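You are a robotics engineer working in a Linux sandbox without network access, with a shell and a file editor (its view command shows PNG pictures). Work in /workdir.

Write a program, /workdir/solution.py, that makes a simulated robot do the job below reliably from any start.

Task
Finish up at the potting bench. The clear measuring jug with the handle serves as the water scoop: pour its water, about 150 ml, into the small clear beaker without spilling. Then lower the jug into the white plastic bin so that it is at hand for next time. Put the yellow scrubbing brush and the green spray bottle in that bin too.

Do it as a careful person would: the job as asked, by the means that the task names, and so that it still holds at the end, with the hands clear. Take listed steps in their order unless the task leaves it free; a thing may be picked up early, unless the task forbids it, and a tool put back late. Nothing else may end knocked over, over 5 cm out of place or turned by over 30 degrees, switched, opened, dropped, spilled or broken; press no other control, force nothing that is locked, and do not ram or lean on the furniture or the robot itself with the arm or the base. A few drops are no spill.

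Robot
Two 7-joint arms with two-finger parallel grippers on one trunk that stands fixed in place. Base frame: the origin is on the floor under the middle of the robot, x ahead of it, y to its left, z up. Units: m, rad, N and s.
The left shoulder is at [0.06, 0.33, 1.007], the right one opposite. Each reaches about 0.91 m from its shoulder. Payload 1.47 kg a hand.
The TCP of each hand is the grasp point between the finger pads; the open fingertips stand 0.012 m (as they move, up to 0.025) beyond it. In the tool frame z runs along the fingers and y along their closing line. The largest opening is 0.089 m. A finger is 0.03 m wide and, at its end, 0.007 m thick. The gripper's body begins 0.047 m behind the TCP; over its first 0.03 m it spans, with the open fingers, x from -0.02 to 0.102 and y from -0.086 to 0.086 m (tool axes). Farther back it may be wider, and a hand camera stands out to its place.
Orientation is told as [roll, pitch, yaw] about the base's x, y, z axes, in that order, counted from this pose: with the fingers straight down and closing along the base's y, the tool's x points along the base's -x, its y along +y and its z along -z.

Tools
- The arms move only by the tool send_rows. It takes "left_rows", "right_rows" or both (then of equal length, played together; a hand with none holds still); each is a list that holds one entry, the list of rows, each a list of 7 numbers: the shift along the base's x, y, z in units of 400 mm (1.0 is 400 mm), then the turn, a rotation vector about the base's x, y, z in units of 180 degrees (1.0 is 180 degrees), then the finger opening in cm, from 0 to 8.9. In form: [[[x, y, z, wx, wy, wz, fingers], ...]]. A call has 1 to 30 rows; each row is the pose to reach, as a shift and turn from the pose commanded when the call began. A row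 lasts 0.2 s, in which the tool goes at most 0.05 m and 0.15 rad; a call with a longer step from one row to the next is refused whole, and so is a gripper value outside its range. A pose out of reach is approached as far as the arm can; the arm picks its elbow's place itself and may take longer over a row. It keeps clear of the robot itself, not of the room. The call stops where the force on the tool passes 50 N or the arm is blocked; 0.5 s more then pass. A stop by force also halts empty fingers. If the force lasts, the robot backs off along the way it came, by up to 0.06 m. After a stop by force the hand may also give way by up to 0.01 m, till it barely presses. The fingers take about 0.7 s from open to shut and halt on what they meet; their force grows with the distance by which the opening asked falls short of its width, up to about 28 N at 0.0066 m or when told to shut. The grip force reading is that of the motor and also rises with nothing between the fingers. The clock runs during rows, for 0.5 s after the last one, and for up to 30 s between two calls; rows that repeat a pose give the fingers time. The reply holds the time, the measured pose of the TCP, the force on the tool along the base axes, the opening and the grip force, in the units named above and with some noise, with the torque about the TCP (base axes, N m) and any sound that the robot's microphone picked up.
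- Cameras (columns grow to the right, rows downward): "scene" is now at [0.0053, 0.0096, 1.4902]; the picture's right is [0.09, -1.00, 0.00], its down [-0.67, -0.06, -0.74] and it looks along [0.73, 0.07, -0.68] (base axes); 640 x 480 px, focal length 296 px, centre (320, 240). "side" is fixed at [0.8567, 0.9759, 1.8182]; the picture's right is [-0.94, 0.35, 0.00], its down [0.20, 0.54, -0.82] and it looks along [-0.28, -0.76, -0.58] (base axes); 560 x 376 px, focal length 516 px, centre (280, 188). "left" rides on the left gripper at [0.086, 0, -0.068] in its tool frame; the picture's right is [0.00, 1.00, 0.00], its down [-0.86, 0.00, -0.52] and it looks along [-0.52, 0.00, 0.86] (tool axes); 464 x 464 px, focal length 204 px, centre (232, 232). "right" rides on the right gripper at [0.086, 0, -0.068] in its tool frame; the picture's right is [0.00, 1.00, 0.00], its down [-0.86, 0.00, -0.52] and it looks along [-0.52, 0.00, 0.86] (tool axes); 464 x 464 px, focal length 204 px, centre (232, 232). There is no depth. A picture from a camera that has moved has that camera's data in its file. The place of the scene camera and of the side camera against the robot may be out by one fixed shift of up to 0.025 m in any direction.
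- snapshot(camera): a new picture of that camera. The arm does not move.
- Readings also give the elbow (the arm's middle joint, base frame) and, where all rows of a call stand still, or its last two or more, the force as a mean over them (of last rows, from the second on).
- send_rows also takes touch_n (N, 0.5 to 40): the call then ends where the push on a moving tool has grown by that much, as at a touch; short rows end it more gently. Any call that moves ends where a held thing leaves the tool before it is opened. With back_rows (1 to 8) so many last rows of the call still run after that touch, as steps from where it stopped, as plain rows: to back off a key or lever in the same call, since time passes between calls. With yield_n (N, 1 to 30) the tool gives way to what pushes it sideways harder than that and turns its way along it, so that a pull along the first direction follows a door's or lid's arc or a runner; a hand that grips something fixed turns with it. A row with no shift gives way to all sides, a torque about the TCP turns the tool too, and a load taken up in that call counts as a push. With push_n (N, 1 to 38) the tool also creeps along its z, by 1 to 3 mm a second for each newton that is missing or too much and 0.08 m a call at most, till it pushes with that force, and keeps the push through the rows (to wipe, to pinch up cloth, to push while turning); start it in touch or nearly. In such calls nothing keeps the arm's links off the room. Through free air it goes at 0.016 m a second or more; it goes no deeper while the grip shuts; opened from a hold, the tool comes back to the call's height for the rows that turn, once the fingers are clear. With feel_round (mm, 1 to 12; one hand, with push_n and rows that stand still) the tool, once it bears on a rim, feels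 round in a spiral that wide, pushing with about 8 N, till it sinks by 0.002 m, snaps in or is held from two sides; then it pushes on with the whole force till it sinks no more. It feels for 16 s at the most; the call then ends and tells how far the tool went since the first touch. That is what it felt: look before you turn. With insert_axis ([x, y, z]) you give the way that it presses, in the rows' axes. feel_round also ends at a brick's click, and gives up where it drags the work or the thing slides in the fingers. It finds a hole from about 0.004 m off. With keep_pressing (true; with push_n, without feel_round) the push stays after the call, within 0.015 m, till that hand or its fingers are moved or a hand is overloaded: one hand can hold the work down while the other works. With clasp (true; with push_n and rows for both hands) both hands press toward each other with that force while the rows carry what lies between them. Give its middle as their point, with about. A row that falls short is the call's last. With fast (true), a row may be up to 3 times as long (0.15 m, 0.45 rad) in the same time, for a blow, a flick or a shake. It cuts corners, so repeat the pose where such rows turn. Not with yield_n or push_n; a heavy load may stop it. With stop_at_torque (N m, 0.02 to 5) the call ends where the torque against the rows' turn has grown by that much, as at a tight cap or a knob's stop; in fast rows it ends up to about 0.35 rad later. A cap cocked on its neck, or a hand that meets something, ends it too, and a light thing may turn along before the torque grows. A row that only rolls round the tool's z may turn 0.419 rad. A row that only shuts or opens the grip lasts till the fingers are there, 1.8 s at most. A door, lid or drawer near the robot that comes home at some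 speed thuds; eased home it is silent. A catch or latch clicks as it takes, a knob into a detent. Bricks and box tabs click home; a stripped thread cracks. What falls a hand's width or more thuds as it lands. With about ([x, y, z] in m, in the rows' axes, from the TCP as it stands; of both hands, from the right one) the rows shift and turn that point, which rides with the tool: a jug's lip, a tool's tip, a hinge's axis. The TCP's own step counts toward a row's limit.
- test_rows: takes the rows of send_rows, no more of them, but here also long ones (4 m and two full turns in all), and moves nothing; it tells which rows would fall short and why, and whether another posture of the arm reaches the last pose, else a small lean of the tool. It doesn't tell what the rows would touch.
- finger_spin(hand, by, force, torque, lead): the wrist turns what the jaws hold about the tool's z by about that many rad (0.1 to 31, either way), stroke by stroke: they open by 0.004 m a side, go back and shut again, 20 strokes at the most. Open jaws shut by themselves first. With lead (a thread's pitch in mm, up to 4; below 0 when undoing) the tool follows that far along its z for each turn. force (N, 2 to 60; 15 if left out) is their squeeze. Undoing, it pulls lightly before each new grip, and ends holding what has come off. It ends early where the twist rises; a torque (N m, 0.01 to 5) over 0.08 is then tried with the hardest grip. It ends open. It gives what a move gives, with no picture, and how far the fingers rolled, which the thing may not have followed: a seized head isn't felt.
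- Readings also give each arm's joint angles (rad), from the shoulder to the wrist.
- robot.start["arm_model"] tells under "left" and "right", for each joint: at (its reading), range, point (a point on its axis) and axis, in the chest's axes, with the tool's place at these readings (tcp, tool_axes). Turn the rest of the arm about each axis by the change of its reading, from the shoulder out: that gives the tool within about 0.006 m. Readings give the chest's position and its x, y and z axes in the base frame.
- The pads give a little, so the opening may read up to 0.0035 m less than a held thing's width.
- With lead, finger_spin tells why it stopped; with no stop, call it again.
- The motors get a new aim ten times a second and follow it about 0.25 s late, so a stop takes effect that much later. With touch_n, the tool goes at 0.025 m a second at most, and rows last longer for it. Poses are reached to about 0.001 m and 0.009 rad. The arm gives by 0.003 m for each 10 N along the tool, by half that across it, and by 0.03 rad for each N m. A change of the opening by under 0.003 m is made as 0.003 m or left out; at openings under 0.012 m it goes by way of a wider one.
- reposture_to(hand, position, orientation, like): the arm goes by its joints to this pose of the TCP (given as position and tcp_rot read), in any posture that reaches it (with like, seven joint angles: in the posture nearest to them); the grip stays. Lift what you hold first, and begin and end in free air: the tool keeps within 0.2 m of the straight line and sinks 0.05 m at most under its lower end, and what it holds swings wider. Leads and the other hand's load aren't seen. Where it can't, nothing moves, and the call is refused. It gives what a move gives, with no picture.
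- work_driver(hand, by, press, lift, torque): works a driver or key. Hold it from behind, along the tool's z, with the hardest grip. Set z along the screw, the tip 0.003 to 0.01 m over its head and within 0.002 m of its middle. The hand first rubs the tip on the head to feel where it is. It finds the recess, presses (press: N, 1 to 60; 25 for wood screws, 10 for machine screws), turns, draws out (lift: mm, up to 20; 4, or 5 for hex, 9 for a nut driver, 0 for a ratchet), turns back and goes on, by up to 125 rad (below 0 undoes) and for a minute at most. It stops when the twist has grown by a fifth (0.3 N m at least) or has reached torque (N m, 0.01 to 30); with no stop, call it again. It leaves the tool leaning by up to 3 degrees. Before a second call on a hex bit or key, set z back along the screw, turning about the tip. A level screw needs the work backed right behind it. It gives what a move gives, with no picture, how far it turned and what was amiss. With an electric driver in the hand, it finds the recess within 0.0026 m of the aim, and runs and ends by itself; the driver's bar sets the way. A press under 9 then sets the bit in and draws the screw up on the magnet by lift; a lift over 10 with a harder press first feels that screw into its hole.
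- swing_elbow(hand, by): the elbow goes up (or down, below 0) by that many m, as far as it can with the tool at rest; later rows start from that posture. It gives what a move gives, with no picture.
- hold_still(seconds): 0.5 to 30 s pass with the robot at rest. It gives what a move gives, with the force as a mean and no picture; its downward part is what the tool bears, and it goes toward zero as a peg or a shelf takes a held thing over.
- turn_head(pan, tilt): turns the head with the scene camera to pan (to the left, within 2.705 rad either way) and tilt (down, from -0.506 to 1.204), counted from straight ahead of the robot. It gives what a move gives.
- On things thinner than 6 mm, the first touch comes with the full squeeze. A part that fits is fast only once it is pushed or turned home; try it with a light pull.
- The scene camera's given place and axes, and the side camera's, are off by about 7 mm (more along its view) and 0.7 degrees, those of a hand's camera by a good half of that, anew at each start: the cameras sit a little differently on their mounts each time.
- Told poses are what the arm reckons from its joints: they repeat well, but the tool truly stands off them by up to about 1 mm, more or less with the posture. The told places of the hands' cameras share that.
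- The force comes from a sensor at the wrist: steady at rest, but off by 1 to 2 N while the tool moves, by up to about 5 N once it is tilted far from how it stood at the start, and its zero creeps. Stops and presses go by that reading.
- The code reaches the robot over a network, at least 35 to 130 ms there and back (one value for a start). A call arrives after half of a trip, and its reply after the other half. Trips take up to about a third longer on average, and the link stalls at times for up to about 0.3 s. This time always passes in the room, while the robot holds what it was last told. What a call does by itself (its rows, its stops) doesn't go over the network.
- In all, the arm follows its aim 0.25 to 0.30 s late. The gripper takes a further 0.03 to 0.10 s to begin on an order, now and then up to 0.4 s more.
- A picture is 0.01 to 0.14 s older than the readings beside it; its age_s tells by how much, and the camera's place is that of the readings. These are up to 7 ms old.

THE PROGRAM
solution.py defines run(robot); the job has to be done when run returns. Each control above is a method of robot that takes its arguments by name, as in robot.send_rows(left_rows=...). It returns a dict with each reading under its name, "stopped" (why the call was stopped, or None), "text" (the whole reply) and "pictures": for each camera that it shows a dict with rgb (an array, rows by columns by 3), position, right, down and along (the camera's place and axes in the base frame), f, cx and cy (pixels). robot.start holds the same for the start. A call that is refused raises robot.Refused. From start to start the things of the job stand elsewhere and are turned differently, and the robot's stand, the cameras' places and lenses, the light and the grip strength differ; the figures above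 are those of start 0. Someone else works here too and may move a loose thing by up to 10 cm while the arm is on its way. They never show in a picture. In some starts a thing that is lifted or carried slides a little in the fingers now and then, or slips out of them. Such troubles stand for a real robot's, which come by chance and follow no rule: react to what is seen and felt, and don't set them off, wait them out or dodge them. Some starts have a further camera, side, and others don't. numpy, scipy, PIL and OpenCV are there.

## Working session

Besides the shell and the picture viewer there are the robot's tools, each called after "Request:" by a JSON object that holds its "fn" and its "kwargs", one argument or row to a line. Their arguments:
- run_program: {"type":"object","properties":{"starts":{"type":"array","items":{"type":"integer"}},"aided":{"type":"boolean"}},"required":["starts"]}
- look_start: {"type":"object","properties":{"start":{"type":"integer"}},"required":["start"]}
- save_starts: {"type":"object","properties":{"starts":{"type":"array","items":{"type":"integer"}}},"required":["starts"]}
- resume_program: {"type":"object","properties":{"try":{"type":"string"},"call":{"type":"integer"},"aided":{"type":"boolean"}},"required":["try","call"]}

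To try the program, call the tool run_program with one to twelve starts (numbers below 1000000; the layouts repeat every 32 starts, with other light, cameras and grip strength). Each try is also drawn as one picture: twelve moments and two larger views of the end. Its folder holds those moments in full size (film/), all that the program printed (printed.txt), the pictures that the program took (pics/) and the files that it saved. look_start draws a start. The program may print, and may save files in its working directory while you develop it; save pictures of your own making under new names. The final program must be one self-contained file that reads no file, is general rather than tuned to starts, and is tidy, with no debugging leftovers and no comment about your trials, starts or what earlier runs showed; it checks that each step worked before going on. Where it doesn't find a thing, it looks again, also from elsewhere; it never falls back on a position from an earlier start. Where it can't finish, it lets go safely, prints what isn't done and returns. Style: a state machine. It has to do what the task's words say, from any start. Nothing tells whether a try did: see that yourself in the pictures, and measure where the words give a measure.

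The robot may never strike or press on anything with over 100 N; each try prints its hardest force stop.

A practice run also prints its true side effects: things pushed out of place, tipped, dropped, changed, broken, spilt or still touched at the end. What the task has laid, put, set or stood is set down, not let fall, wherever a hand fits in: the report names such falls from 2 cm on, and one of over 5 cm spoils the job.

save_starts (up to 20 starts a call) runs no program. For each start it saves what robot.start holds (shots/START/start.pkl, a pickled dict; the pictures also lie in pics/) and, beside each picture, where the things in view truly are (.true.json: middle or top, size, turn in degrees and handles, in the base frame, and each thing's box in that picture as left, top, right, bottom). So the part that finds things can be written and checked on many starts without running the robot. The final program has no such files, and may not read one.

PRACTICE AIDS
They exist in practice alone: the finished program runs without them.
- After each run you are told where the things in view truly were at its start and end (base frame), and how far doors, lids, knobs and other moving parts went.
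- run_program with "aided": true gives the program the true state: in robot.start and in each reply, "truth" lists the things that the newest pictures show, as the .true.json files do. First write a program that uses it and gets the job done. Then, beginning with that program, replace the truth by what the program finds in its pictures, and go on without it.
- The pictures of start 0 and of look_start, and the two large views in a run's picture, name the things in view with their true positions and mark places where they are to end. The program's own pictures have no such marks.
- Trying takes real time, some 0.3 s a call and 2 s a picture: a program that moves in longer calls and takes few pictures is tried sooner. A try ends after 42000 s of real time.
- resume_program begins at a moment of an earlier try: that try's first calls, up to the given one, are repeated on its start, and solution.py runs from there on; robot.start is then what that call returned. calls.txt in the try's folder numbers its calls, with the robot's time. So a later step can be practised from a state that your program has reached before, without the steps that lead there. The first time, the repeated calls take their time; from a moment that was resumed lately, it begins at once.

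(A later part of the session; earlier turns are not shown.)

```bash
cd /workdir && cat src/f_job.py | sed -n 1,420p
```

```text
# ---------------------------------------------------------------- the job

STOW_ORDER = ("jug", "brush", "bottle")
MOST_STEPS, MOST_ERRANDS, MOST_SETBACKS = 240, 10, 3      # in all, for one thing, and in one errand
PARKED = (0.30, 0.58, 1.28, -0.55, 0.9)
LOOKOUTS = [(0.33, 0.30, 1.29, -0.25, 0.85), (0.50, 0.22, 1.27, -0.2, 0.8), (0.45, 0.48, 1.26, -0.7, 0.85),
            (0.35, 0.48, 1.29, 0.2, 0.6)]
HANDY = {"jug": (0.48, 0.13), "brush": (0.48, 0.13), "bottle": (0.62, 0.2)}      # where to set down for a new grip
# The pour: the tilts to pass in degrees, and the turn of one row in rad. The water runs in the last step only.
POUR_STEPS = [((30, 45), 0.05), ((52, 58), 0.025), ((62, 78, 88, 100), 0.03)]
LEAST_WATER, LEAST_WEIGHT = 0.6, 0.5      # N
LONGEST_SLIDE = 0.011                     # in the fingers; after more, the grip is no longer trusted
UP = np.array([0.0, 0.0, 1.0])


def other(hand):
    return HANDS[hand == "left"]


def must_stand_up(name, world):
    """The bottle is too heavy to be carried level by its collar, and too wide to be held by its body."""
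    return name == "bottle" and has_fallen(world.things[name])


@dataclass
class Pour:
    beaker: np.ndarray     # the pose that the lip is aimed at
    heading: float
    extra: float
    load: float            # on the hand, before the jug is tipped


@dataclass
class Errand:
    """What one hand is doing with one thing."""
    name: str
    hand: str
    grip: Grip
    hover: np.ndarray             # the posture from which it comes
    spot: np.ndarray = None       # where on the bench to set it down, if it is only taken for a better grip
    hold: np.ndarray = None       # the tool's pose in the thing's frame, while it is held
    seen: np.ndarray = None       # the same, as the hand's camera sees it
    pour: Pour = None             # while it is over the beaker
    goal: np.ndarray = None       # the thing's pose where it is being set down
    over: np.ndarray = None       # the tool's pose high over that, once it has started down
    setbacks: int = 0             # troubles since it was gripped; after a few, it is set down for a new grip

    @property
    def label(self):
        return SHAPES[self.name].label

    @property
    def has_slid(self):
        return length((self.hold - self.grip.tool)[:3, 3]) > LONGEST_SLIDE


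class Job:
    """The state machine. Each state is a method that does one step, checks it, and returns the next state.

    begin > survey > choose > approach > take > (bring_to_beaker > pour > tip_back >)
        draw_in > bring > set_down > check_place > survey ...
    What has slid in the fingers goes by put_back to set_down, and a fallen bottle by stand_up.
    A state that raises Trouble is followed by recover.
    """

    def __init__(self, robot):
        self.body = Body(robot)
        self.eyes = Eyes(self.body)
        self.parked = {hand: arm.posture_at(*PARKED) for hand, arm in self.body.arms.items()}
        self.lookout = {hand: arm.posture_at(*LOOKOUTS[0]) for hand, arm in self.body.arms.items()}
        self.grips = {"pour": pouring_grips(), "jug": jug_grips(), "brush": brush_grips(), "bottle": bottle_grips(),
                      "raise": raising_grips()}
        self.errands_begun = dict.fromkeys(STOW_ORDER, 0)
        self.world = None
        self.errand = None
        self.tight = False        # whether the errand makes do with narrow gaps
        self.blocked_spots = []
        self.times_emptied, self.water_out = 0, 0.0
        self.stowed = set()
        self.given_up = {}        # the reason for each thing, or for "water"

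    def run(self):
        state = self.begin
        for _ in range(MOST_STEPS):
            try:
                state = state()
            except Trouble as trouble:
                print(f"Trouble in {state.__name__}: {trouble}.")
                state = self.recover
            if state is None:
                break
        self.let_go()
        self.report()

    # ---- what is left to do

    @property
    def poured(self):
        return self.times_emptied > 0 and self.water_out > LEAST_WATER

    def must_pour(self, name):
        return name == "jug" and not self.poured and "water" not in self.given_up

    def left_to_stow(self):
        return [name for name in STOW_ORDER if name not in self.stowed and name not in self.given_up]

    def report(self):
        undone = [] if self.poured else [("water", "the water is not poured into the beaker")]
        undone += [(name, f"the {SHAPES[name].label} is not in the bin") for name in STOW_ORDER
                   if name not in self.stowed]
        for key, text in undone:
            print(f"Not done: {text} ({self.given_up.get(key, 'the job was broken off')}).")
        if not undone:
            print("Done: the water is in the beaker; the jug, the brush and the spray bottle are in the bin.")

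    # ---- seeing

    def note(self, name, pose):
        """Enters a thing's pose in the map. What is in the bin goes along when the bin is moved."""
        if name == "bin" and name in self.world.things:
            before = self.world.things[name]
            pose = pose @ turn_z(np.pi * (np.cos(yaw_of(pose) - yaw_of(before)) < 0))
            if has_moved(before, pose, 0.012, rad(4)):
                for inside in self.stowed:
                    self.world = self.world.moved(inside, pose @ invert(before) @ self.world.things[inside])
        self.world = self.world.moved(name, pose)

    def find(self, name, views):
        """Finds a thing: near its last place, or else anywhere. Returns whether it shows."""
        finder, handled = Finder(name, views, self.world), self.errands_begun.get(name, 0) > 0
        pose = finder.around(self.world.things[name]) if name in self.world.things else None
        if pose is None or handled:
            pose = finder.anywhere(may_lie=handled, unless=pose)
        if pose is not None:
            self.note(name, pose)
        return pose is not None

    def look_for(self, names):
        """Looks from one lookout after the other until these things have shown. Returns those that have not."""
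        for lookout in LOOKOUTS:
            self.go_to_lookout(lookout)
            views = self.eyes.look()
            self.world = self.world or self.eyes.get_bearings(views)
            names = [name for name in names if not self.find(name, views)]
            if not names:
                break
        if self.poured:
            self.follow_up("beaker", views)
        return names

    def follow_up(self, name, views):
        """Measures a thing near its last place. Returns whether it shows there."""
        pose = Finder(name, views, self.world).around(self.world.things[name])
        if pose is not None:
            self.note(name, pose)
        return pose is not None

    def confirm(self, name, views, planned, distance, angle):
        """Measures a thing anew, and checks that the plan made for it still holds."""
        if not self.follow_up(name, views):
            raise Trouble(f"the {SHAPES[name].label} does not show where it was")
        if has_moved(planned, self.world.things[name], distance, angle):
            raise Trouble(f"the {SHAPES[name].label} has been moved")

    def holds_something(self):
        return self.errand is not None and self.errand.hold is not None and self.body.width(self.errand.hand) > 0.002

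    def check_hold(self):
        """Checks that the thing is still in the fingers, and measures how it sits there. Returns the hand's view."""
        errand, tool = self.errand, self.body.tool(self.errand.hand)
        if not self.holds_something():
            raise Trouble(f"the {errand.label} is no longer in the fingers")
        views = self.eyes.look(errand.hand)
        finder = Finder(errand.name, views, self.world)
        if errand.seen is None:
            errand.seen = finder.as_seen(tool, errand.hold)
        else:
            back = invert(finder.slide(tool, errand.seen, errand.grip.catches))
            errand.hold, errand.seen = errand.hold @ back, errand.seen @ back
        self.note(errand.name, tool @ invert(errand.hold))
        return views

    def look_all_round(self):
        """Checks the hold, and returns the views of all cameras."""
        return self.check_hold() + self.eyes.look(other(self.errand.hand), "scene")

    # ---- planning

    def planner(self, hand, name=None, world=None, other_joints=None, tight=False):
        rest = self.parked[other(hand)] if other_joints is None else other_joints
        arms = self.body.arms
        return Planner(arms[hand], world or self.world, arms[other(hand)].solids(rest), name, tight or self.tight)

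    def held_plans(self):
        errand = self.errand
        return Plans(cost=np.zeros(1), choice=np.zeros(1, int), joints=self.body.joints(errand.hand)[None],
                     grip=errand.hold[None], leaving=errand.grip.leaving(errand.hold)[None])

    def is_clear(self, route):
        """Whether the hand can take what it holds along the route, if only with narrow gaps."""
        planner = self.planner(self.errand.hand, self.errand.name, tight=True)
        return len(planner.play(self.held_plans(), route[None], holding=True)) > 0

    def ways_on(self, name, hand, world):
        """The grips, and the ways in which this hand can do all that is next for the thing."""
        planner = self.planner(hand, name, world)
        if self.must_pour(name):
            return self.grips["pour"], planner.pours(planner.takes(self.grips["pour"], self.lookout[hand]))
        if must_stand_up(name, world):
            return self.grips["raise"], planner.stands_up(planner.takes(self.grips["raise"], self.lookout[hand], 8))
        grips = self.grips[name]
        takes = planner.takes(grips, self.lookout[hand], 8)
        takes.cost = takes.cost + np.array([grip.high_cost for grip in grips])[takes.choice]
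        return grips, planner.stows(takes)

    def sparing(self, name, ways, world, count=12):
        """The cost and the way to stow a thing that is the cheapest together with stowing the later ones."""
        later = self.left_to_stow()[self.left_to_stow().index(name) + 1:]
        for spot in self.blocked_spots:
            ways.cost = ways.cost + 15 * (length((ways.goal - spot)[:, :2, 3]) < 0.03)
        ways, best = ways.best(count, cell_of(ways.goal, 0.04)), (np.inf, None)
        for k, cost in enumerate(ways.cost):
            if cost + USUAL_COST * len(later) < best[0]:
                cost += self.cost_to_stow(later[0], world.moved(name, ways.goal[k])) if later else 0
                best = min(best, (cost, ways[k:k + 1]), key=lambda option: option[0])
        return best

    def cost_to_stow(self, name, world):
        """Of this thing, with the hand on its side, and of those after it."""
        hand = HANDS[int(world.things[name][1, 3] < 0)]
        planner = self.planner(hand, name, world)
        takes = planner.takes(self.grips[name], self.lookout[hand], 8)
        ways = planner.stows(takes)
        if len(ways):
            return self.sparing(name, ways, world, 3)[0]
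        return 30.0 if len(takes) else 60.0

    def way_to_regrip(self, name, plans_of):
        """The cost, the hand and the way to set the thing down on the bench so that a hand can go on with it."""
        options = []
        for hand, taker in itertools.product(plans_of, HANDS):
            handy = np.multiply(HANDY[name], (1, self.body.arms[taker].outward))
            ways = self.planner(hand, name).shifts(plans_of[hand], handy)
            if len(ways):
                ways = ways.best(8, np.round(yaw_of(ways.goal) / rad(60)))
                options += [(ways.cost[k] + 0.5 * k, hand, taker, ways[k:k + 1]) for k in range(len(ways))]
        best = (np.inf, None, None)
        for cost, hand, taker, way in sorted(options, key=lambda option: option[0]):
            if cost + 4 > best[0]:
                break
            onward = self.ways_on(name, taker, self.world.moved(name, way.goal[0]))[1]
            if len(onward) and cost + onward.cost.min() < best[0]:
                best = (cost + onward.cost.min(), hand, way)
        return best

    def errands_for(self, name):
        """The (cost, errand) of each hand that can deal with the thing, and of a detour if those are poor."""
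        options = []
        for hand in HANDS:
            grips, ways = self.ways_on(name, hand, self.world)
            if len(ways):
                cost = ways.cost.min()
                way = (ways if self.must_pour(name) else self.sparing(name, ways, self.world)[1])[0]
                options.append((cost, Errand(name, hand, grips[way.choice], way.hover)))
        if all(cost > REGRIP_COST + 6 for cost, _ in options):
            grips = self.grips[name]
            takes = {hand: self.planner(hand, name).takes(grips, self.lookout[hand], 10) for hand in HANDS}
            cost, hand, way = self.way_to_regrip(name, takes)
            if way is not None:
                way = way[0]
                options.append((cost + 4, Errand(name, hand, grips[way.choice], way.hover, way.goal)))
        return options

    # ---- moving

    def draw_back(self, hand, direction, may_rise=True):
        """Takes an empty hand away: in this direction, or else straight up or back, as far as there is room."""
        tool = self.body.tool(hand)
        steps = [far * way for far in (HOVER, CLOSE_BY) for way in (direction, *[UP] * may_rise, -tool[:3, 2])]
        targets = shift(*np.transpose(steps)) @ tool
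        plans = Plans(cost=np.zeros(1), joints=self.body.joints(hand)[None]).branch(target=targets)
        plans = self.planner(hand, self.errand and self.errand.name).play(plans, targets[:, None])
        self.body.follow(hand, [plans.target[0] if len(plans) else shift(*0.04 * direction) @ tool], pace=0.015)

    def duck_out(self):
        """Gets the fingers from under the bottle's head, which hooks onto one that opens close below it.

        They are loosened, lowered, opened and drawn back a little. If the bottle comes along, they try lower and wider.
        """
        errand, body, hand = self.errand, self.body, self.errand.hand
        below, back = errand.goal @ errand.grip.leaving(errand.hold)[0], errand.goal[:3, :3] @ errand.grip.way_out
        body.set_fingers(hand, body.width(hand) + 0.006)
        errand.hold = None
        for lower, opening in ((0.0, errand.grip.opening), (0.006, WIDE_OPEN), (0.012, WIDE_OPEN)):
            with suppress(Trouble):
                body.follow(hand, [shift(z=-lower) @ below], pace=0.003, twist=0.03, touch_n=9)
            body.set_fingers(hand, opening)
            empty = body.load(hand)
            with suppress(Trouble):
                body.follow(hand, [shift(*0.04 * back) @ body.tool(hand)], pace=0.005, touch_n=4)
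            shows = self.follow_up(errand.name, self.eyes.look(hand))
            behind = (body.tool(hand) - self.world.things[errand.name] @ errand.grip.tool)[:3, 3] @ back
            if body.load(hand) < empty + 2 and (behind > 0.018 or not shows):
                return
            print(f"The {errand.label} has hooked onto a finger.")

    def open_and_leave(self):
        errand, body = self.errand, self.body
        if errand.grip.catches and self.holds_something():
            self.duck_out()
        elif body.set_fingers(errand.hand, errand.grip.opening) > errand.grip.opening + 0.004:
            body.set_fingers(errand.hand, WIDE_OPEN)
        errand.hold = None
        thing = body.tool(errand.hand) @ invert(errand.grip.tool)
        self.draw_back(errand.hand, thing[:3, :3] @ errand.grip.way_out, may_rise=not errand.grip.catches)

    def swing_to(self, hand, joints):
        """Takes an empty hand to a posture, by a clear way."""
        for _ in range(3):
            now = self.body.joints(hand)
            if np.abs(now - joints).max() < 0.15:
                return
            if self.world is None:
                way = [joints]
            else:
                way = self.planner(hand, other_joints=self.body.joints(other(hand))).swings(now, joints[None])[0]
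            if way is not None:
                for posture in way:
                    self.body.swing(hand, posture)
                return
            self.draw_back(hand, UP)
        raise Trouble(f"the {hand} arm has no clear way")

    def go_to_lookout(self, lookout):
        """Raises both hands high over the bench, where their cameras see all of it."""
        for hand in sorted(HANDS, key=lambda hand: -self.body.tool(hand)[0, 3]):
            if np.abs(self.body.joints(hand) - self.lookout[hand]).max() > 0.8:
                self.swing_to(hand, self.parked[hand])
        for hand, arm in self.body.arms.items():
            self.body.follow(hand, [arm.pose_at(*lookout)], pace=0.045)

    def tipped(self, degrees):
        """The tool's poses at these tilts of the jug over the beaker."""
        pour = self.errand.pour
        return pouring_pose(pour.beaker, pour.heading, pour.extra, rad(degrees)) @ self.errand.hold

    def standing_below(self):
        """The held thing's pose on the bench right below the hand."""
        pose = self.body.tool(self.errand.hand) @ invert(self.errand.hold)
        if not has_fallen(pose):
            pose = place(*pose[:3, 3], yaw_of(pose))
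        return shift(z=BENCH - SHAPES[self.errand.name].lowest(pose)) @ pose

    def carry_on(self):
        """The state that goes on with what is held. Water is only poured from a sound grip."""
        errand = self.errand
        if must_stand_up(errand.name, self.world):
            return self.stand_up
        if errand.spot is not None:
            return self.bring
        if self.must_pour(errand.name):
            return self.bring if errand.has_slid or errand.setbacks >= MOST_SETBACKS else self.bring_to_beaker
        return self.draw_in

    def let_go(self):
        """Leaves nothing in the hands, and the hands clear."""
        with suppress(Trouble):
            if self.holds_something():
                self.body.lower_until_borne(self.errand.hand, 0.3)
                self.errand.goal = self.standing_below()
            if self.errand:
                self.open_and_leave()

    # ---- states

    def begin(self):
        self.body.call("turn_head", pan=0.0, tilt=0.72)
        return self.survey

    def survey(self):
        """Finds all that is still needed."""
        self.errand = None
        for name in self.look_for(["bin", *self.left_to_stow()] + ["beaker"] * self.must_pour("jug")):
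            affected = {"bin": ("water", *STOW_ORDER), "beaker": ("water", "jug"), "jug": ("water", "jug")}
            for key in affected.get(name, (name,)):
                self.given_up[key] = f"the {SHAPES[name].label} was not found"
        if not any(self.errands_begun.values()):
            self.world = self.eyes.with_clutter(self.world)
        return self.choose

    def choose(self):
        """Picks the next thing, the hand and the grip."""
        if not self.left_to_stow():
            return None
        name = self.left_to_stow()[0]
        if self.must_pour(name) and has_fallen(self.world.things[name]):
            self.given_up["water"] = "the jug fell over"
        for tight in (False, True):
            self.tight = tight
            options = self.errands_for(name) if self.errands_begun[name] < MOST_ERRANDS else []
            if options:
                self.errand = min(options, key=lambda option: option[0])[1]
                self.errands_begun[name] += 1
                self.errand.grip.cost += FAILED_COST      # taken back if the grip works
                return self.approach
        if self.must_pour(name):
            self.given_up["water"] = self.given_up[name] = "no hand could pour from the jug"
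        elif self.world.in_bin(name):
            self.stowed.add(name)
        else:
            self.given_up[name] = "no hand could take it there"
        return self.choose

    def approach(self):
        """Brings the open hand close, and measures the thing at each stop until two looks agree."""
        errand, body = self.errand, self.body
        planned = self.world.things[errand.name]
        self.swing_to(other(errand.hand), self.parked[other(errand.hand)])
        body.set_fingers(errand.hand, errand.grip.opening)
        self.swing_to(errand.hand, errand.hover)
```

```bash
cd /workdir && cat src/f_job.py | sed -n 420,620p
```

```text
        self.swing_to(errand.hand, errand.hover)
        distance = HOVER
        for _ in range(6):
            before = self.world.things[errand.name]
            self.confirm(errand.name, self.eyes.look(errand.hand), planned, 0.025, rad(15))
            now = self.world.things[errand.name]
            if distance == CLOSE_BY and not has_moved(before, now, 0.006, rad(6)):
                return self.take
            distance = CLOSE_BY
            body.follow(errand.hand, [now @ errand.grip.backed_off(distance)], pace=0.02)
        raise Trouble(f"the {errand.label} does not show steadily")

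    def take(self):
        """Grips and lifts the thing, and checks that it hangs as it should."""
        errand, body = self.errand, self.body
        pose = self.world.things[errand.name]
        body.follow(errand.hand, [pose @ errand.grip.backed_off(CLOSE_BY), pose @ errand.grip.tool], pace=0.005,
                    touch_n=4)
        empty = body.load(errand.hand)
        if abs(body.set_fingers(errand.hand, 0.0) - errand.grip.width) > 0.006:
            raise Trouble(f"the fingers did not close on the {errand.label} as they should")
        errand.hold = errand.grip.tool
        errand.grip.cost -= FAILED_COST
        self.check_hold()
        if must_stand_up(errand.name, self.world):
            return self.stand_up
        body.follow(errand.hand, [shift(z=0.025) @ body.tool(errand.hand)], pace=0.008)
        weight = body.load(errand.hand) - empty
        self.check_hold()
        return self.put_back if weight < LEAST_WEIGHT or errand.has_slid else self.carry_on()

    def stand_up(self):
        """Raises the lying bottle onto its foot, for a new grip."""
        errand = self.errand
        ways = self.planner(errand.hand, errand.name).stands_up(self.held_plans())
        if not len(ways):
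            self.let_go()
            return self.survey
        way = ways.best(1)[0]
        errand.goal = errand.spot = way.goal
        self.body.follow(errand.hand, way.route, pace=0.008, twist=0.05)
        return self.set_down

    def put_back(self):
        """Stands the thing on the bench for a new grip: right below the hand, if there is room for that."""
        errand = self.errand
        errand.goal = errand.spot = self.standing_below()
        route = shift(z=np.array([0.015, 0.0])) @ errand.goal @ errand.hold
        if not self.is_clear(route):
            return self.bring
        self.body.follow(errand.hand, route[:1], pace=0.004, twist=0.03)
        return self.set_down

    def bring_to_beaker(self):
        errand, body = self.errand, self.body
        pours = self.planner(errand.hand, "jug").pours(self.held_plans())
        if not len(pours):
            return self.bring
        body.follow(errand.hand, pours.route[0], pace=0.02, twist=0.08)
        errand.pour = Pour(self.world.things["beaker"], pours.heading[0], pours.extra[0], body.load(errand.hand))
        return self.pour

    def pour(self):
        """Tips the jug about its lip. Until the water runs, the grip and the beaker are measured anew.

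        Then it is emptied in one even turn: a full stream holds together, whereas a trickle scatters drops.
        """
        errand = self.errand
        planned, hold = errand.pour.beaker, errand.hold
        for degrees, twist in POUR_STEPS:
            self.confirm("beaker", self.check_hold(), planned, 0.02, np.inf)
            errand.pour.beaker = self.world.things["beaker"]
            if errand.has_slid:
                raise Trouble("the jug has slid in the fingers")
            route = self.tipped(degrees)
            if has_moved(hold, errand.hold, 0.004, rad(3)) and not self.is_clear(route):
                raise Trouble("the jug has turned in the fingers")
            self.body.follow(errand.hand, route, pace=0.012, twist=twist)
        self.body.call("hold_still", seconds=2.5)
        self.times_emptied += 1
        return self.tip_back

    def tip_back(self):
        """Rights the jug, and weighs how much water has left it."""
        errand, body = self.errand, self.body
        tilt = np.degrees(tilt_of(body.tool(errand.hand) @ invert(errand.hold)))
        route = self.tipped([degrees for degrees in (78, 62, 45) if degrees < tilt - 3] + [20])
        body.follow(errand.hand, route, pace=0.012, twist=0.08)
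        self.water_out += errand.pour.load - body.load(errand.hand)
        errand.pour = None
        if self.times_emptied > 1 and not self.poured:
            self.given_up["water"] = "none came out of the jug"
        if self.must_pour("jug"):
            self.find("beaker", self.look_all_round())
        else:
            self.check_hold()
        return self.carry_on()

    def draw_in(self):
        """Before the thing is lifted over the bin's rim, it is carried low to a safe part of the bench."""
        errand = self.errand
        if SHAPES[errand.name].lowest(self.world.things[errand.name]) < BENCH + BIN_HEIGHT:
            planner = self.planner(errand.hand, errand.name)
            ways = planner.stows(planner.low_moves(self.held_plans()))
            if len(ways):
                self.body.follow(errand.hand, ways.via[:1], pace=0.02)
                self.check_hold()
                if errand.has_slid:
                    return self.put_back
        return self.bring

    def bring(self):
        """Carries the thing to just over its spot: in the bin, or on the bench if it needs a new grip."""
        errand, body = self.errand, self.body
        planner, planned, ways = self.planner(errand.hand, errand.name), self.world.things["bin"], []
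        if errand.spot is not None:
            ways = planner.sets_down(self.held_plans(), errand.spot[None], [0.0], OVER_BENCH, (0.0,))
        elif not self.must_pour(errand.name) and errand.setbacks < MOST_SETBACKS:
            ways = planner.stows(self.held_plans())
            ways = self.sparing(errand.name, ways, self.world)[1] if len(ways) else ways
        if not len(ways):
            ways = self.way_to_regrip(errand.name, {errand.hand: self.held_plans()})[2]
        if ways is None:
            ways = planner.shifts(self.held_plans(), body.tool(errand.hand)[:2, 3])
        if not len(ways) and not self.tight:
            self.tight = True
            return self.bring
        if not len(ways):
            errand.goal = self.standing_below()
            return self.set_down
        errand.goal, hold = ways.goal[0], errand.hold
        body.follow(errand.hand, ways.route[0, :4], pace=0.025)
        self.confirm("bin", self.look_all_round(), planned, 0.012, rad(4))
        if has_moved(hold, errand.hold, 0.004, rad(2)):
            return self.bring
        errand.over = body.tool(errand.hand)
        body.follow(errand.hand, [shift(z=LAST_DROP) @ errand.goal @ errand.hold], pace=0.005, touch_n=4)
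        return self.set_down

    def set_down(self):
        """Lowers the thing until it stands, and lets go."""
        errand = self.errand
        above = (self.body.tool(errand.hand) - errand.goal @ errand.hold)[2, 3]
        self.body.lower_until_borne(errand.hand, max(above, LAST_DROP) + 0.025)
        if not self.holds_something():
            raise Trouble(f"the {errand.label} is no longer in the fingers")
        self.note(errand.name, errand.goal)
        self.open_and_leave()
        return self.check_place

    def check_place(self):
        """Looks where the thing has come to stand: from close by, or else from the lookouts."""
        errand = self.errand
        views = self.eyes.look(errand.hand)
        if errand.name == "jug" and self.world.in_bin("jug"):
            self.note("jug", Finder("jug", views, self.world, JUG_IN_BIN).near(errand.goal))
        elif not self.follow_up(errand.name, views) and self.look_for([errand.name]):
            return self.survey
        if errand.spot is None and self.world.in_bin(errand.name) and not self.must_pour(errand.name):
            self.stowed.add(errand.name)
        return self.survey

    def recover(self):
        """Goes on with what is still held, after a new look. Else takes the hand away and starts afresh."""
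        errand = self.errand
        self.body.call("hold_still", seconds=1.0)
        if self.holds_something():
            errand.setbacks += 1
            if errand.setbacks > 2 * MOST_SETBACKS:
                self.let_go()
                return self.survey
            if errand.pour:
                return self.tip_back
            if errand.over is not None:
                way_back, errand.over = errand.over, None
                self.blocked_spots.append(errand.goal)
                self.body.follow(errand.hand, [way_back], pace=0.01)
            views = self.look_all_round()
            for name in self.world.things.keys() - self.stowed - {errand.name}:
                self.follow_up(name, views)
            return self.carry_on()
        if errand:
            if errand.hold is not None:
                self.world = self.world.without(errand.name)
            with suppress(Trouble):
                self.open_and_leave()
        return self.survey


def run(robot):
    Job(robot).run()
```

```bash
cd /workdir && cat src/d_eyes.py | sed -n 1,330p
```

```text
# ---------------------------------------------------------------- pictures

# Shades as log(red / green) and log(blue / green), less those of the bench's wood. Gloss makes them paler.
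SHADES = {"wood": [(0.03, -0.07), (-0.06, 0.1)], "wall": [(-0.45, 0.07)], "white": [(-0.34, 0.35)],
          "yellow": [(-0.19, -0.48), (-0.23, -0.25), (-0.26, -0.05)], "green": [(-0.97, -0.25), (-0.62, -0.2)],
          "orange": [(0.1, -0.55), (0.14, -1.0), (0.14, -1.5)]}
PALE = {"white": ("white",), "printed": ("white", "yellow", "green", "orange")}
USUAL_WOOD = np.float32([0.43, -0.47, 4.65])


def sample(image, pixels):
    """The image's values at pixel positions (..., 2); zero outside it."""
    flat = pixels.reshape(-1, 2).astype(np.float32)
    values = cv2.remap(image, np.resize(flat, (len(flat) // 1000 + 1, 1000, 2)), None, cv2.INTER_LINEAR)
    return values.reshape((-1,) + image.shape[2:])[:len(flat)].reshape(pixels.shape[:-1] + image.shape[2:])


def blurred(image, blur):
    return cv2.GaussianBlur(image, (0, 0), blur)


def slope(image, blur):
    return (0.5 + 0.5 * blur) * np.dstack(np.gradient(blurred(image, blur))[::-1])


def fill(image, pixels, value):
    corners = np.round(8 * np.clip(pixels, -3000, 3000)).astype(np.int32)
    cv2.fillConvexPoly(image, cv2.convexHull(corners), value, cv2.LINE_8, 3)


def across(pixels, within):
    """Unit steps in the picture across a curve (..., points, 2), away from a pixel within it."""
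    along = np.gradient(pixels, axis=-2)
    normal = along[..., ::-1] * (1, -1) / (length(along)[..., None] + 1e-9)
    return normal * np.sign(np.sum(normal * (pixels - within), -1, keepdims=True))


def bench_grid(xs, ys, z=BENCH):
    return np.stack(np.broadcast_arrays(xs[:, None], ys, z), -1)


def hand_parts(opening):
    """Convex parts that cover the fingers, their links and the gripper's body in a picture."""
    y, tip = opening / 2, finger_tip(opening)
    finger = [(y - 0.0005, tip), (y + 0.009, tip), (y - 0.0005, tip - 0.04), (y + 0.013, tip - 0.04)]
    link = [(y - 0.0005, tip - 0.033), (y + 0.015, tip - 0.033), (y / 2 + 0.002, -0.055), (0.06, -0.055)]
    parts = [np.array([(x, side * y, z) for x in (-0.0165, 0.0165) for y, z in outline])
             for side in (-1, 1) for outline in (finger, link)]
    return parts + [combinations((-0.03, 0.022), (-0.07, 0.07), (-0.06, -0.045)).T]


@dataclass
class Camera:
    """What has been learnt about a camera."""
    offset: np.ndarray = field(default_factory=lambda: np.zeros(3))     # from its told place, in its own axes
    wood: np.ndarray = None                                             # how it sees the bench


class View:
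    """One picture. For a hand's camera, hand is the tool's pose and the opening of the fingers."""

    def __init__(self, picture, camera, hand=None):
        self.camera, self.hand = camera, hand
        self.axes = np.stack([picture[key] for key in ("right", "down", "along")], 1)
        self.told_position = picture["position"]
        self.focal, self.centre = picture["f"], np.array([picture["cx"], picture["cy"]]) - 0.5
        self.size = picture["rgb"].shape[1::-1]
        red, green, blue = np.moveaxis(np.log(blurred(picture["rgb"].astype(np.float32), 0.6) + 4), -1, 0)
        colours = np.dstack([red - green, blue - green, green])
        self.wood = self.wood_in(colours) if camera.wood is None else camera.wood
        self.colours = colours - self.wood
        red, blue, green = np.moveaxis(self.colours, -1, 0)
        self.apart = {name: np.min([np.hypot(red - a, blue - b) for a, b in shades], 0)
                      for name, shades in SHADES.items()}
        speckle = np.uint8(np.minimum(1000 * length(slope(blue + green, 0.7)), 255))
        self.calm = 1 / (1 + (cv2.medianBlur(speckle, 19)[..., None] / np.float32(20)) ** 2)

    @property
    def position(self):
        return self.told_position + self.axes @ self.camera.offset

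    def wood_in(self, colours):
        seen = sample(colours, self.project(bench_grid(np.arange(0.4, 0.9, 0.01), np.arange(-0.6, 0.6, 0.01))))
        seen = seen[(np.abs(seen - USUAL_WOOD) < (0.3, 0.35, 0.7)).all(-1)]
        return np.median(seen, 0) if len(seen) > 200 else USUAL_WOOD

    def project(self, points):
        local = (points - self.position) @ self.axes
        return self.centre + self.focal * local[..., :2] / np.maximum(local[..., 2:], 0.01)

    def mask(self, bodies):
        """1 where the convex bodies (sets of points) show."""
        image = np.zeros(self.size[::-1], np.float32)
        for points in bodies:
            points = points[(points - self.position) @ self.axes[:, 2] > 0.01]
            if len(points) > 2:
                fill(image, self.project(points), 1)
        return image


def remembered(method):
    """Keeps what the method returns in the memory of its object."""
    def recall(self, key):
        if key not in self.memory:
            self.memory[key] = method(self, key)
        return self.memory[key]
    return recall


class Sight:
    """A view made ready for one search: blind where known things are in the way."""

    def __init__(self, view, world=None, name=None):
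        self.view, self.project = view, view.project
        self.memory = {}
        things = {other: pose for other, pose in (world.things if world else {}).items() if other != name}
        covers = [carry_points(things[other], part) for other in things.keys() - {"bin"}
                  for _, part in SHAPES[other].parts]
        if view.hand:
            covers += [carry_points(view.hand[0], part) for part in hand_parts(view.hand[1])]
        self.open = 1 - view.mask(covers)
        self.plain = 1.0       # zero before a pale background
        if world:
            ys = np.arange(world.right_end, 1.0, 0.04)
            top = bench_grid(np.arange(world.front, world.wall, 0.04), ys).reshape(-1, 3)
            wall = combinations([world.wall], ys - 0.3, np.linspace(BENCH - 0.1, BENCH + 0.2, 8)).T
            self.plain = view.mask([top, wall])
            if "bin" in things:
                self.plain *= 1 - view.mask([carry_points(things["bin"], SHAPES["bin"].points)])

    @remembered
    def evidence(self, colour):
        """Per pixel: 1 for that colour, -1 for the background, and less for what may stand in front."""
        apart, names = self.view.apart, PALE.get(colour, (colour,))
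        near, others = (np.min([apart[name] for name in apart if (name in names) == own], 0) for own in (True, False))
        own = np.clip(2 * (others - near) / (others + near), -1, 1)
        background = np.minimum(apart["wood"], apart["wall"]) <= others
        evidence = np.where(background | (own > 0), own, 0.3 * own) * self.open
        return np.minimum(evidence, self.plain) if colour in PALE else evidence

    @remembered
    def slopes(self, blur):
        """Per pixel, two vectors of length up to 1: toward more veil of clear plastic, and toward the darker.

        A clear wall makes what is behind it greyer; it lightens what is dark and dims what is light.
        """
        def level(vectors, noise):
            return vectors / np.sqrt(blurred(np.sum(vectors ** 2, -1), blur) + noise ** 2)[..., None]

        (red, blue, green), calm = np.moveaxis(self.view.colours, -1, 0), self.view.calm
        way = np.tanh((0.6 - blurred(blue + green, 3)) / 0.2)[..., None]
        slopes = np.dstack([level(slope(blue - red, blur) + 0.7 * way * calm * slope(blue + green, blur), 0.03),
                            level(-calm * slope(green, blur), 0.02)])
        return slopes * cv2.erode(self.open, np.ones((5, 5)))[..., None]


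# ---------------------------------------------------------------- how well poses fit a picture

COARSE, MIDDLING, FINE = 0.003, 0.0012, 0.0006      # how far an edge may be off and still count, in m


class Coloured:
    """The look of an opaque thing: the colours within its outline."""
    round, tries, enough, least_seen = False, 36, 0.4, 40

    def __init__(self, parts):
        self.colours = list(dict.fromkeys(colour for colour, _ in parts))
        self.parts = [corners for _, corners in parts]
        self.labels = [1 + self.colours.index(colour) for colour, _ in parts]
        self.middles = np.array([corners.mean(0) for corners in self.parts])
        self.weights = [{"white": 0.5, "printed": 0.3}.get(colour, 1.0) for colour in self.colours]
        self.spots = [hull_points([0.8 * part + 0.2 * part.mean(0) for own, part in parts if own == colour],
                                  24 // len(self.colours)) for colour in self.colours]

    def rough(self, sight, poses):
        return sum(weight * sample(sight.evidence(colour), sight.project(carry_points(poses, spots))).sum(1)
                   for colour, weight, spots in zip(self.colours, self.weights, self.spots))

    def fit(self, sight, poses, _):
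        """For each pose: the evidence for it, and how much there could be."""
        sums = np.zeros((len(poses), 2))
        pixels = [sight.project(carry_points(poses, part)) for part in self.parts]
        far_to_near = np.argsort(-length(carry_points(poses, self.middles) - sight.view.position))
        low = np.clip(np.hstack(pixels).min(1), 0, sight.view.size).astype(int)
        high = np.clip(np.hstack(pixels).max(1) + 2, 0, sight.view.size).astype(int)
        for k in np.flatnonzero((high > low).all(1)):
            labels = np.zeros((high[k] - low[k])[::-1], np.uint8)
            for part in far_to_near[k]:
                fill(labels, pixels[part][k] - low[k], self.labels[part])
            for label, (colour, weight) in enumerate(zip(self.colours, self.weights), 1):
                seen = sight.evidence(colour)[low[k, 1]:high[k, 1], low[k, 0]:high[k, 0]][labels == label]
                sums[k] += weight * seen.sum(), weight * np.abs(seen).sum()
        return sums


@dataclass
class Curve:
    """A line that shows on a clear thing."""
    points: np.ndarray
    within: float              # the height of a point on the thing's axis that lies on its inner side
    outer: float               # the weight of the edge on its outer side,
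    inner: float = 0.0         # and of that on its inner side, if it is a ridge
    half_width: float = 0.0    # of the ridge
    breadth: float = 0.0       # of a flat strap, along y
    dark: bool = False         # a dark line, and not a veil
    upright: bool = False      # only there while the thing is upright


class Clear:
    """The look of a clear, round vessel: its edges."""
    round, tries, enough, least_seen = True, 150, 0.27, 30

    def __init__(self, foot, rim, height, side_weight, curves):
        self.foot, self.flare, self.height = foot, (rim - foot) / height, height
        self.curves, self.side_weight = curves, side_weight

    def sides(self, sight, poses):
        """The two lines along which the wall turns away from the camera."""
        x, y, z = carry_points(invert(poses), sight.view.position[None])[:, 0].T
        heights = self.height * np.linspace(0.2, 0.9, 6)
        radii = self.foot + self.flare * heights
        grazing = np.arccos(np.clip((self.foot + self.flare * z) / np.hypot(x, y), -1, 1))[:, None]
        for angle in np.arctan2(y, x)[:, None] + [-grazing, grazing]:
            points = np.stack(np.broadcast_arrays(radii * np.cos(angle), radii * np.sin(angle), heights), -1)
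            yield Curve(points, self.height / 2, self.side_weight * (grazing > 0))

    def rough(self, sight, poses):
        return self.fit(sight, poses, COARSE)[:, 0]

    def fit(self, sight, poses, leeway):
        """For each pose: the evidence for it, and how much there could be."""
        view = sight.view
        distance = length(carry_points(poses, np.array([[0, 0, self.height]])).mean((0, 1)) - view.position)
        blur = 0.7 * 1.7 ** round(np.log(np.clip(leeway * view.focal / distance / 0.7, 1, 14)) / np.log(1.7))
        sums = np.zeros((len(poses), 2))
        for curve in [*self.curves, *self.sides(sight, poses)]:
            if curve.upright and tilt_of(poses).mean() > rad(15):
                continue
            points = carry_points(poses, curve.points)
            pixels = view.project(points)
            normal = across(pixels, view.project(carry_points(poses, np.array([[0, 0, curve.within]]))))
            reach = np.hypot(0.9 + 0.6 * blur, curve.half_width * view.focal / length(points - view.position))
            if curve.breadth:
                edge = view.project(carry_points(poses, curve.points + (0, curve.breadth / 2, 0)))
                reach = np.maximum(reach, np.abs(np.sum((edge - pixels) * normal, -1)))
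            edges = [(reach, -curve.outer), (-reach, curve.inner)] if curve.inner else [(0 * reach, -curve.outer)]
            for step, weight in edges:
                seen = sample(sight.slopes(blur), pixels + step[..., None] * normal)
                sums[:, 0] += (weight * np.sum((seen[..., 2:] if curve.dark else seen[..., :2]) * normal, -1)).sum(1)
            sums[:, 1] += (abs(curve.outer + curve.inner) * sample(sight.open, pixels)).sum(1)
        return sums


LOOKS = {name: Coloured(shape.parts) for name, shape in SHAPES.items() if shape.parts}
LOOKS["jug"] = Clear(JUG_FOOT, JUG_RIM, JUG_HEIGHT, 0.5, [
    Curve(line(jug_rim(), 0.008) - (0, 0, 0.001), JUG_HEIGHT, 1.0, 0.6, 0.0014),
    Curve(line(JUG_HANDLE, 0.01), 0.07, 1.0, 1.0, 0.004, breadth=0.02),
    Curve(ring(0.0, JUG_FOOT, count=20), 0.0, 0.5),
    Curve(ring(0.026, 0.0502, count=20), 0.026, 0.8, upright=True)])      # the water
LOOKS["beaker"] = Clear(0.034, 0.034, BEAKER_HEIGHT, 1.0, [
    Curve(ring(BEAKER_HEIGHT - 0.001, 0.034, count=30), BEAKER_HEIGHT, 1.0, 1.0, 0.0008, dark=True),
    Curve(ring(0.0, 0.034, count=16), 0.0, 0.7)])
# Before the white of the bin the jug is too faint to be searched for, but it can be measured where it was put.
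JUG_IN_BIN = Clear(JUG_FOOT, JUG_RIM, JUG_HEIGHT, 0.5, [
    Curve(line(jug_rim(), 0.008) - (0, 0, 0.001), JUG_HEIGHT, 1.0),
    Curve(ring(0.004, 0.047, count=30), 0.004, -1.0)])


# ---------------------------------------------------------------- finding things

# How a held thing may move: downward, across the pads and along their closing line in m, and about the tool's axes
# in rad. A slide counts if it fits the picture better by so many per cent. What is caught by the fingers also tilts.
STILL = np.array([0.0022, 0.0003, 0.0001, 0.0034, 0.016, 0.0034])
SLIDES = {"jug": (np.array([0.01, 0.0015, 0.0003, 0.015, 0.07, 0.015]), 5),
          "brush": (np.array([0.025, 0.003, 0.0003, 0.015, 0.03, 0.015]), 4),
          "bottle": (np.array([0.01, 0.0015, 0.0003, 0.015, 0.015, 0.015]), 6),
          "caught": (np.array([0.02, 0.005, 0.0015, 0.06, 0.5, 0.25]), 10)}


def search(score, spread, rounds, count):
    """The offsets from zero, of about this spread, with the highest score (cross-entropy search)."""
    dice = np.random.default_rng(0)
    best = middle = np.zeros(len(spread))
    scatter = np.diag(np.square(spread))
    for _ in range(rounds):
        tries = np.vstack([best, middle, dice.multivariate_normal(middle, scatter, count)])
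        elite = tries[np.argsort(-score(tries), kind="stable")[:count // 6]]
        best, scatter = elite[0], 0.3 * scatter + 0.7 * (elite - middle).T @ (elite - middle) / len(elite)
        middle = elite.mean(0)
    return best


def mount_offset(views):
    """How far a hand's camera is off its told place, from the outline of the open, black fingertips."""
    def contrast(offsets):
        total = -2 * np.sum((offsets / 0.02) ** 2, 1)
        for view, side in itertools.product(views, (-1, 1)):
            (tool, opening), bright = view.hand, np.exp(view.colours[..., 2])
            y, tip = opening / 2 + 0.0005, 0.0105
            outline = line([(0.015, y + 0.007, -0.004), (0.015, y + 0.007, tip), (0.015, y, tip), (-0.015, y, tip),
                            (-0.015, y, -0.012)], 0.0015)
            points = carry_points(tool, np.vstack([outline, (0.005, y + 0.003, 0.0)]) * (1, side, 1))
            pixels = view.project(points - (offsets @ view.axes.T)[:, None])
            edge, normal = pixels[:, :-1], across(pixels[:, :-1], pixels[:, -1:])
            for reach in (1.0, 3.5):
                step = sample(bright, edge + reach * normal) - sample(bright, edge - reach * normal)
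                total += np.tanh(step).sum(1) * (sample(bright, pixels[:, -1]) < 0.5)
        return total
    return search(contrast, (0.003, 0.003, 0.004), 16, 200)


def motions(offsets):
    return shift(*offsets[:, :3].T) @ turn(offsets[:, 3:])


def grid(xs, ys, yaws=(0.0,)):
    x, y, yaw = combinations(xs, ys, yaws)
    return place(x, y, BENCH, yaw)


class Finder:
    """Fits one thing to a set of views."""

    def __init__(self, name, views, world, look=None):
        self.name, self.shape, self.look, self.world = name, SHAPES[name], look or LOOKS[name], world
        self.sights = [Sight(view, world, name) for view in views]

    def score(self, poses, leeway=FINE):
        return sum(self.look.fit(sight, poses, leeway)[:, 0] for sight in self.sights)
```

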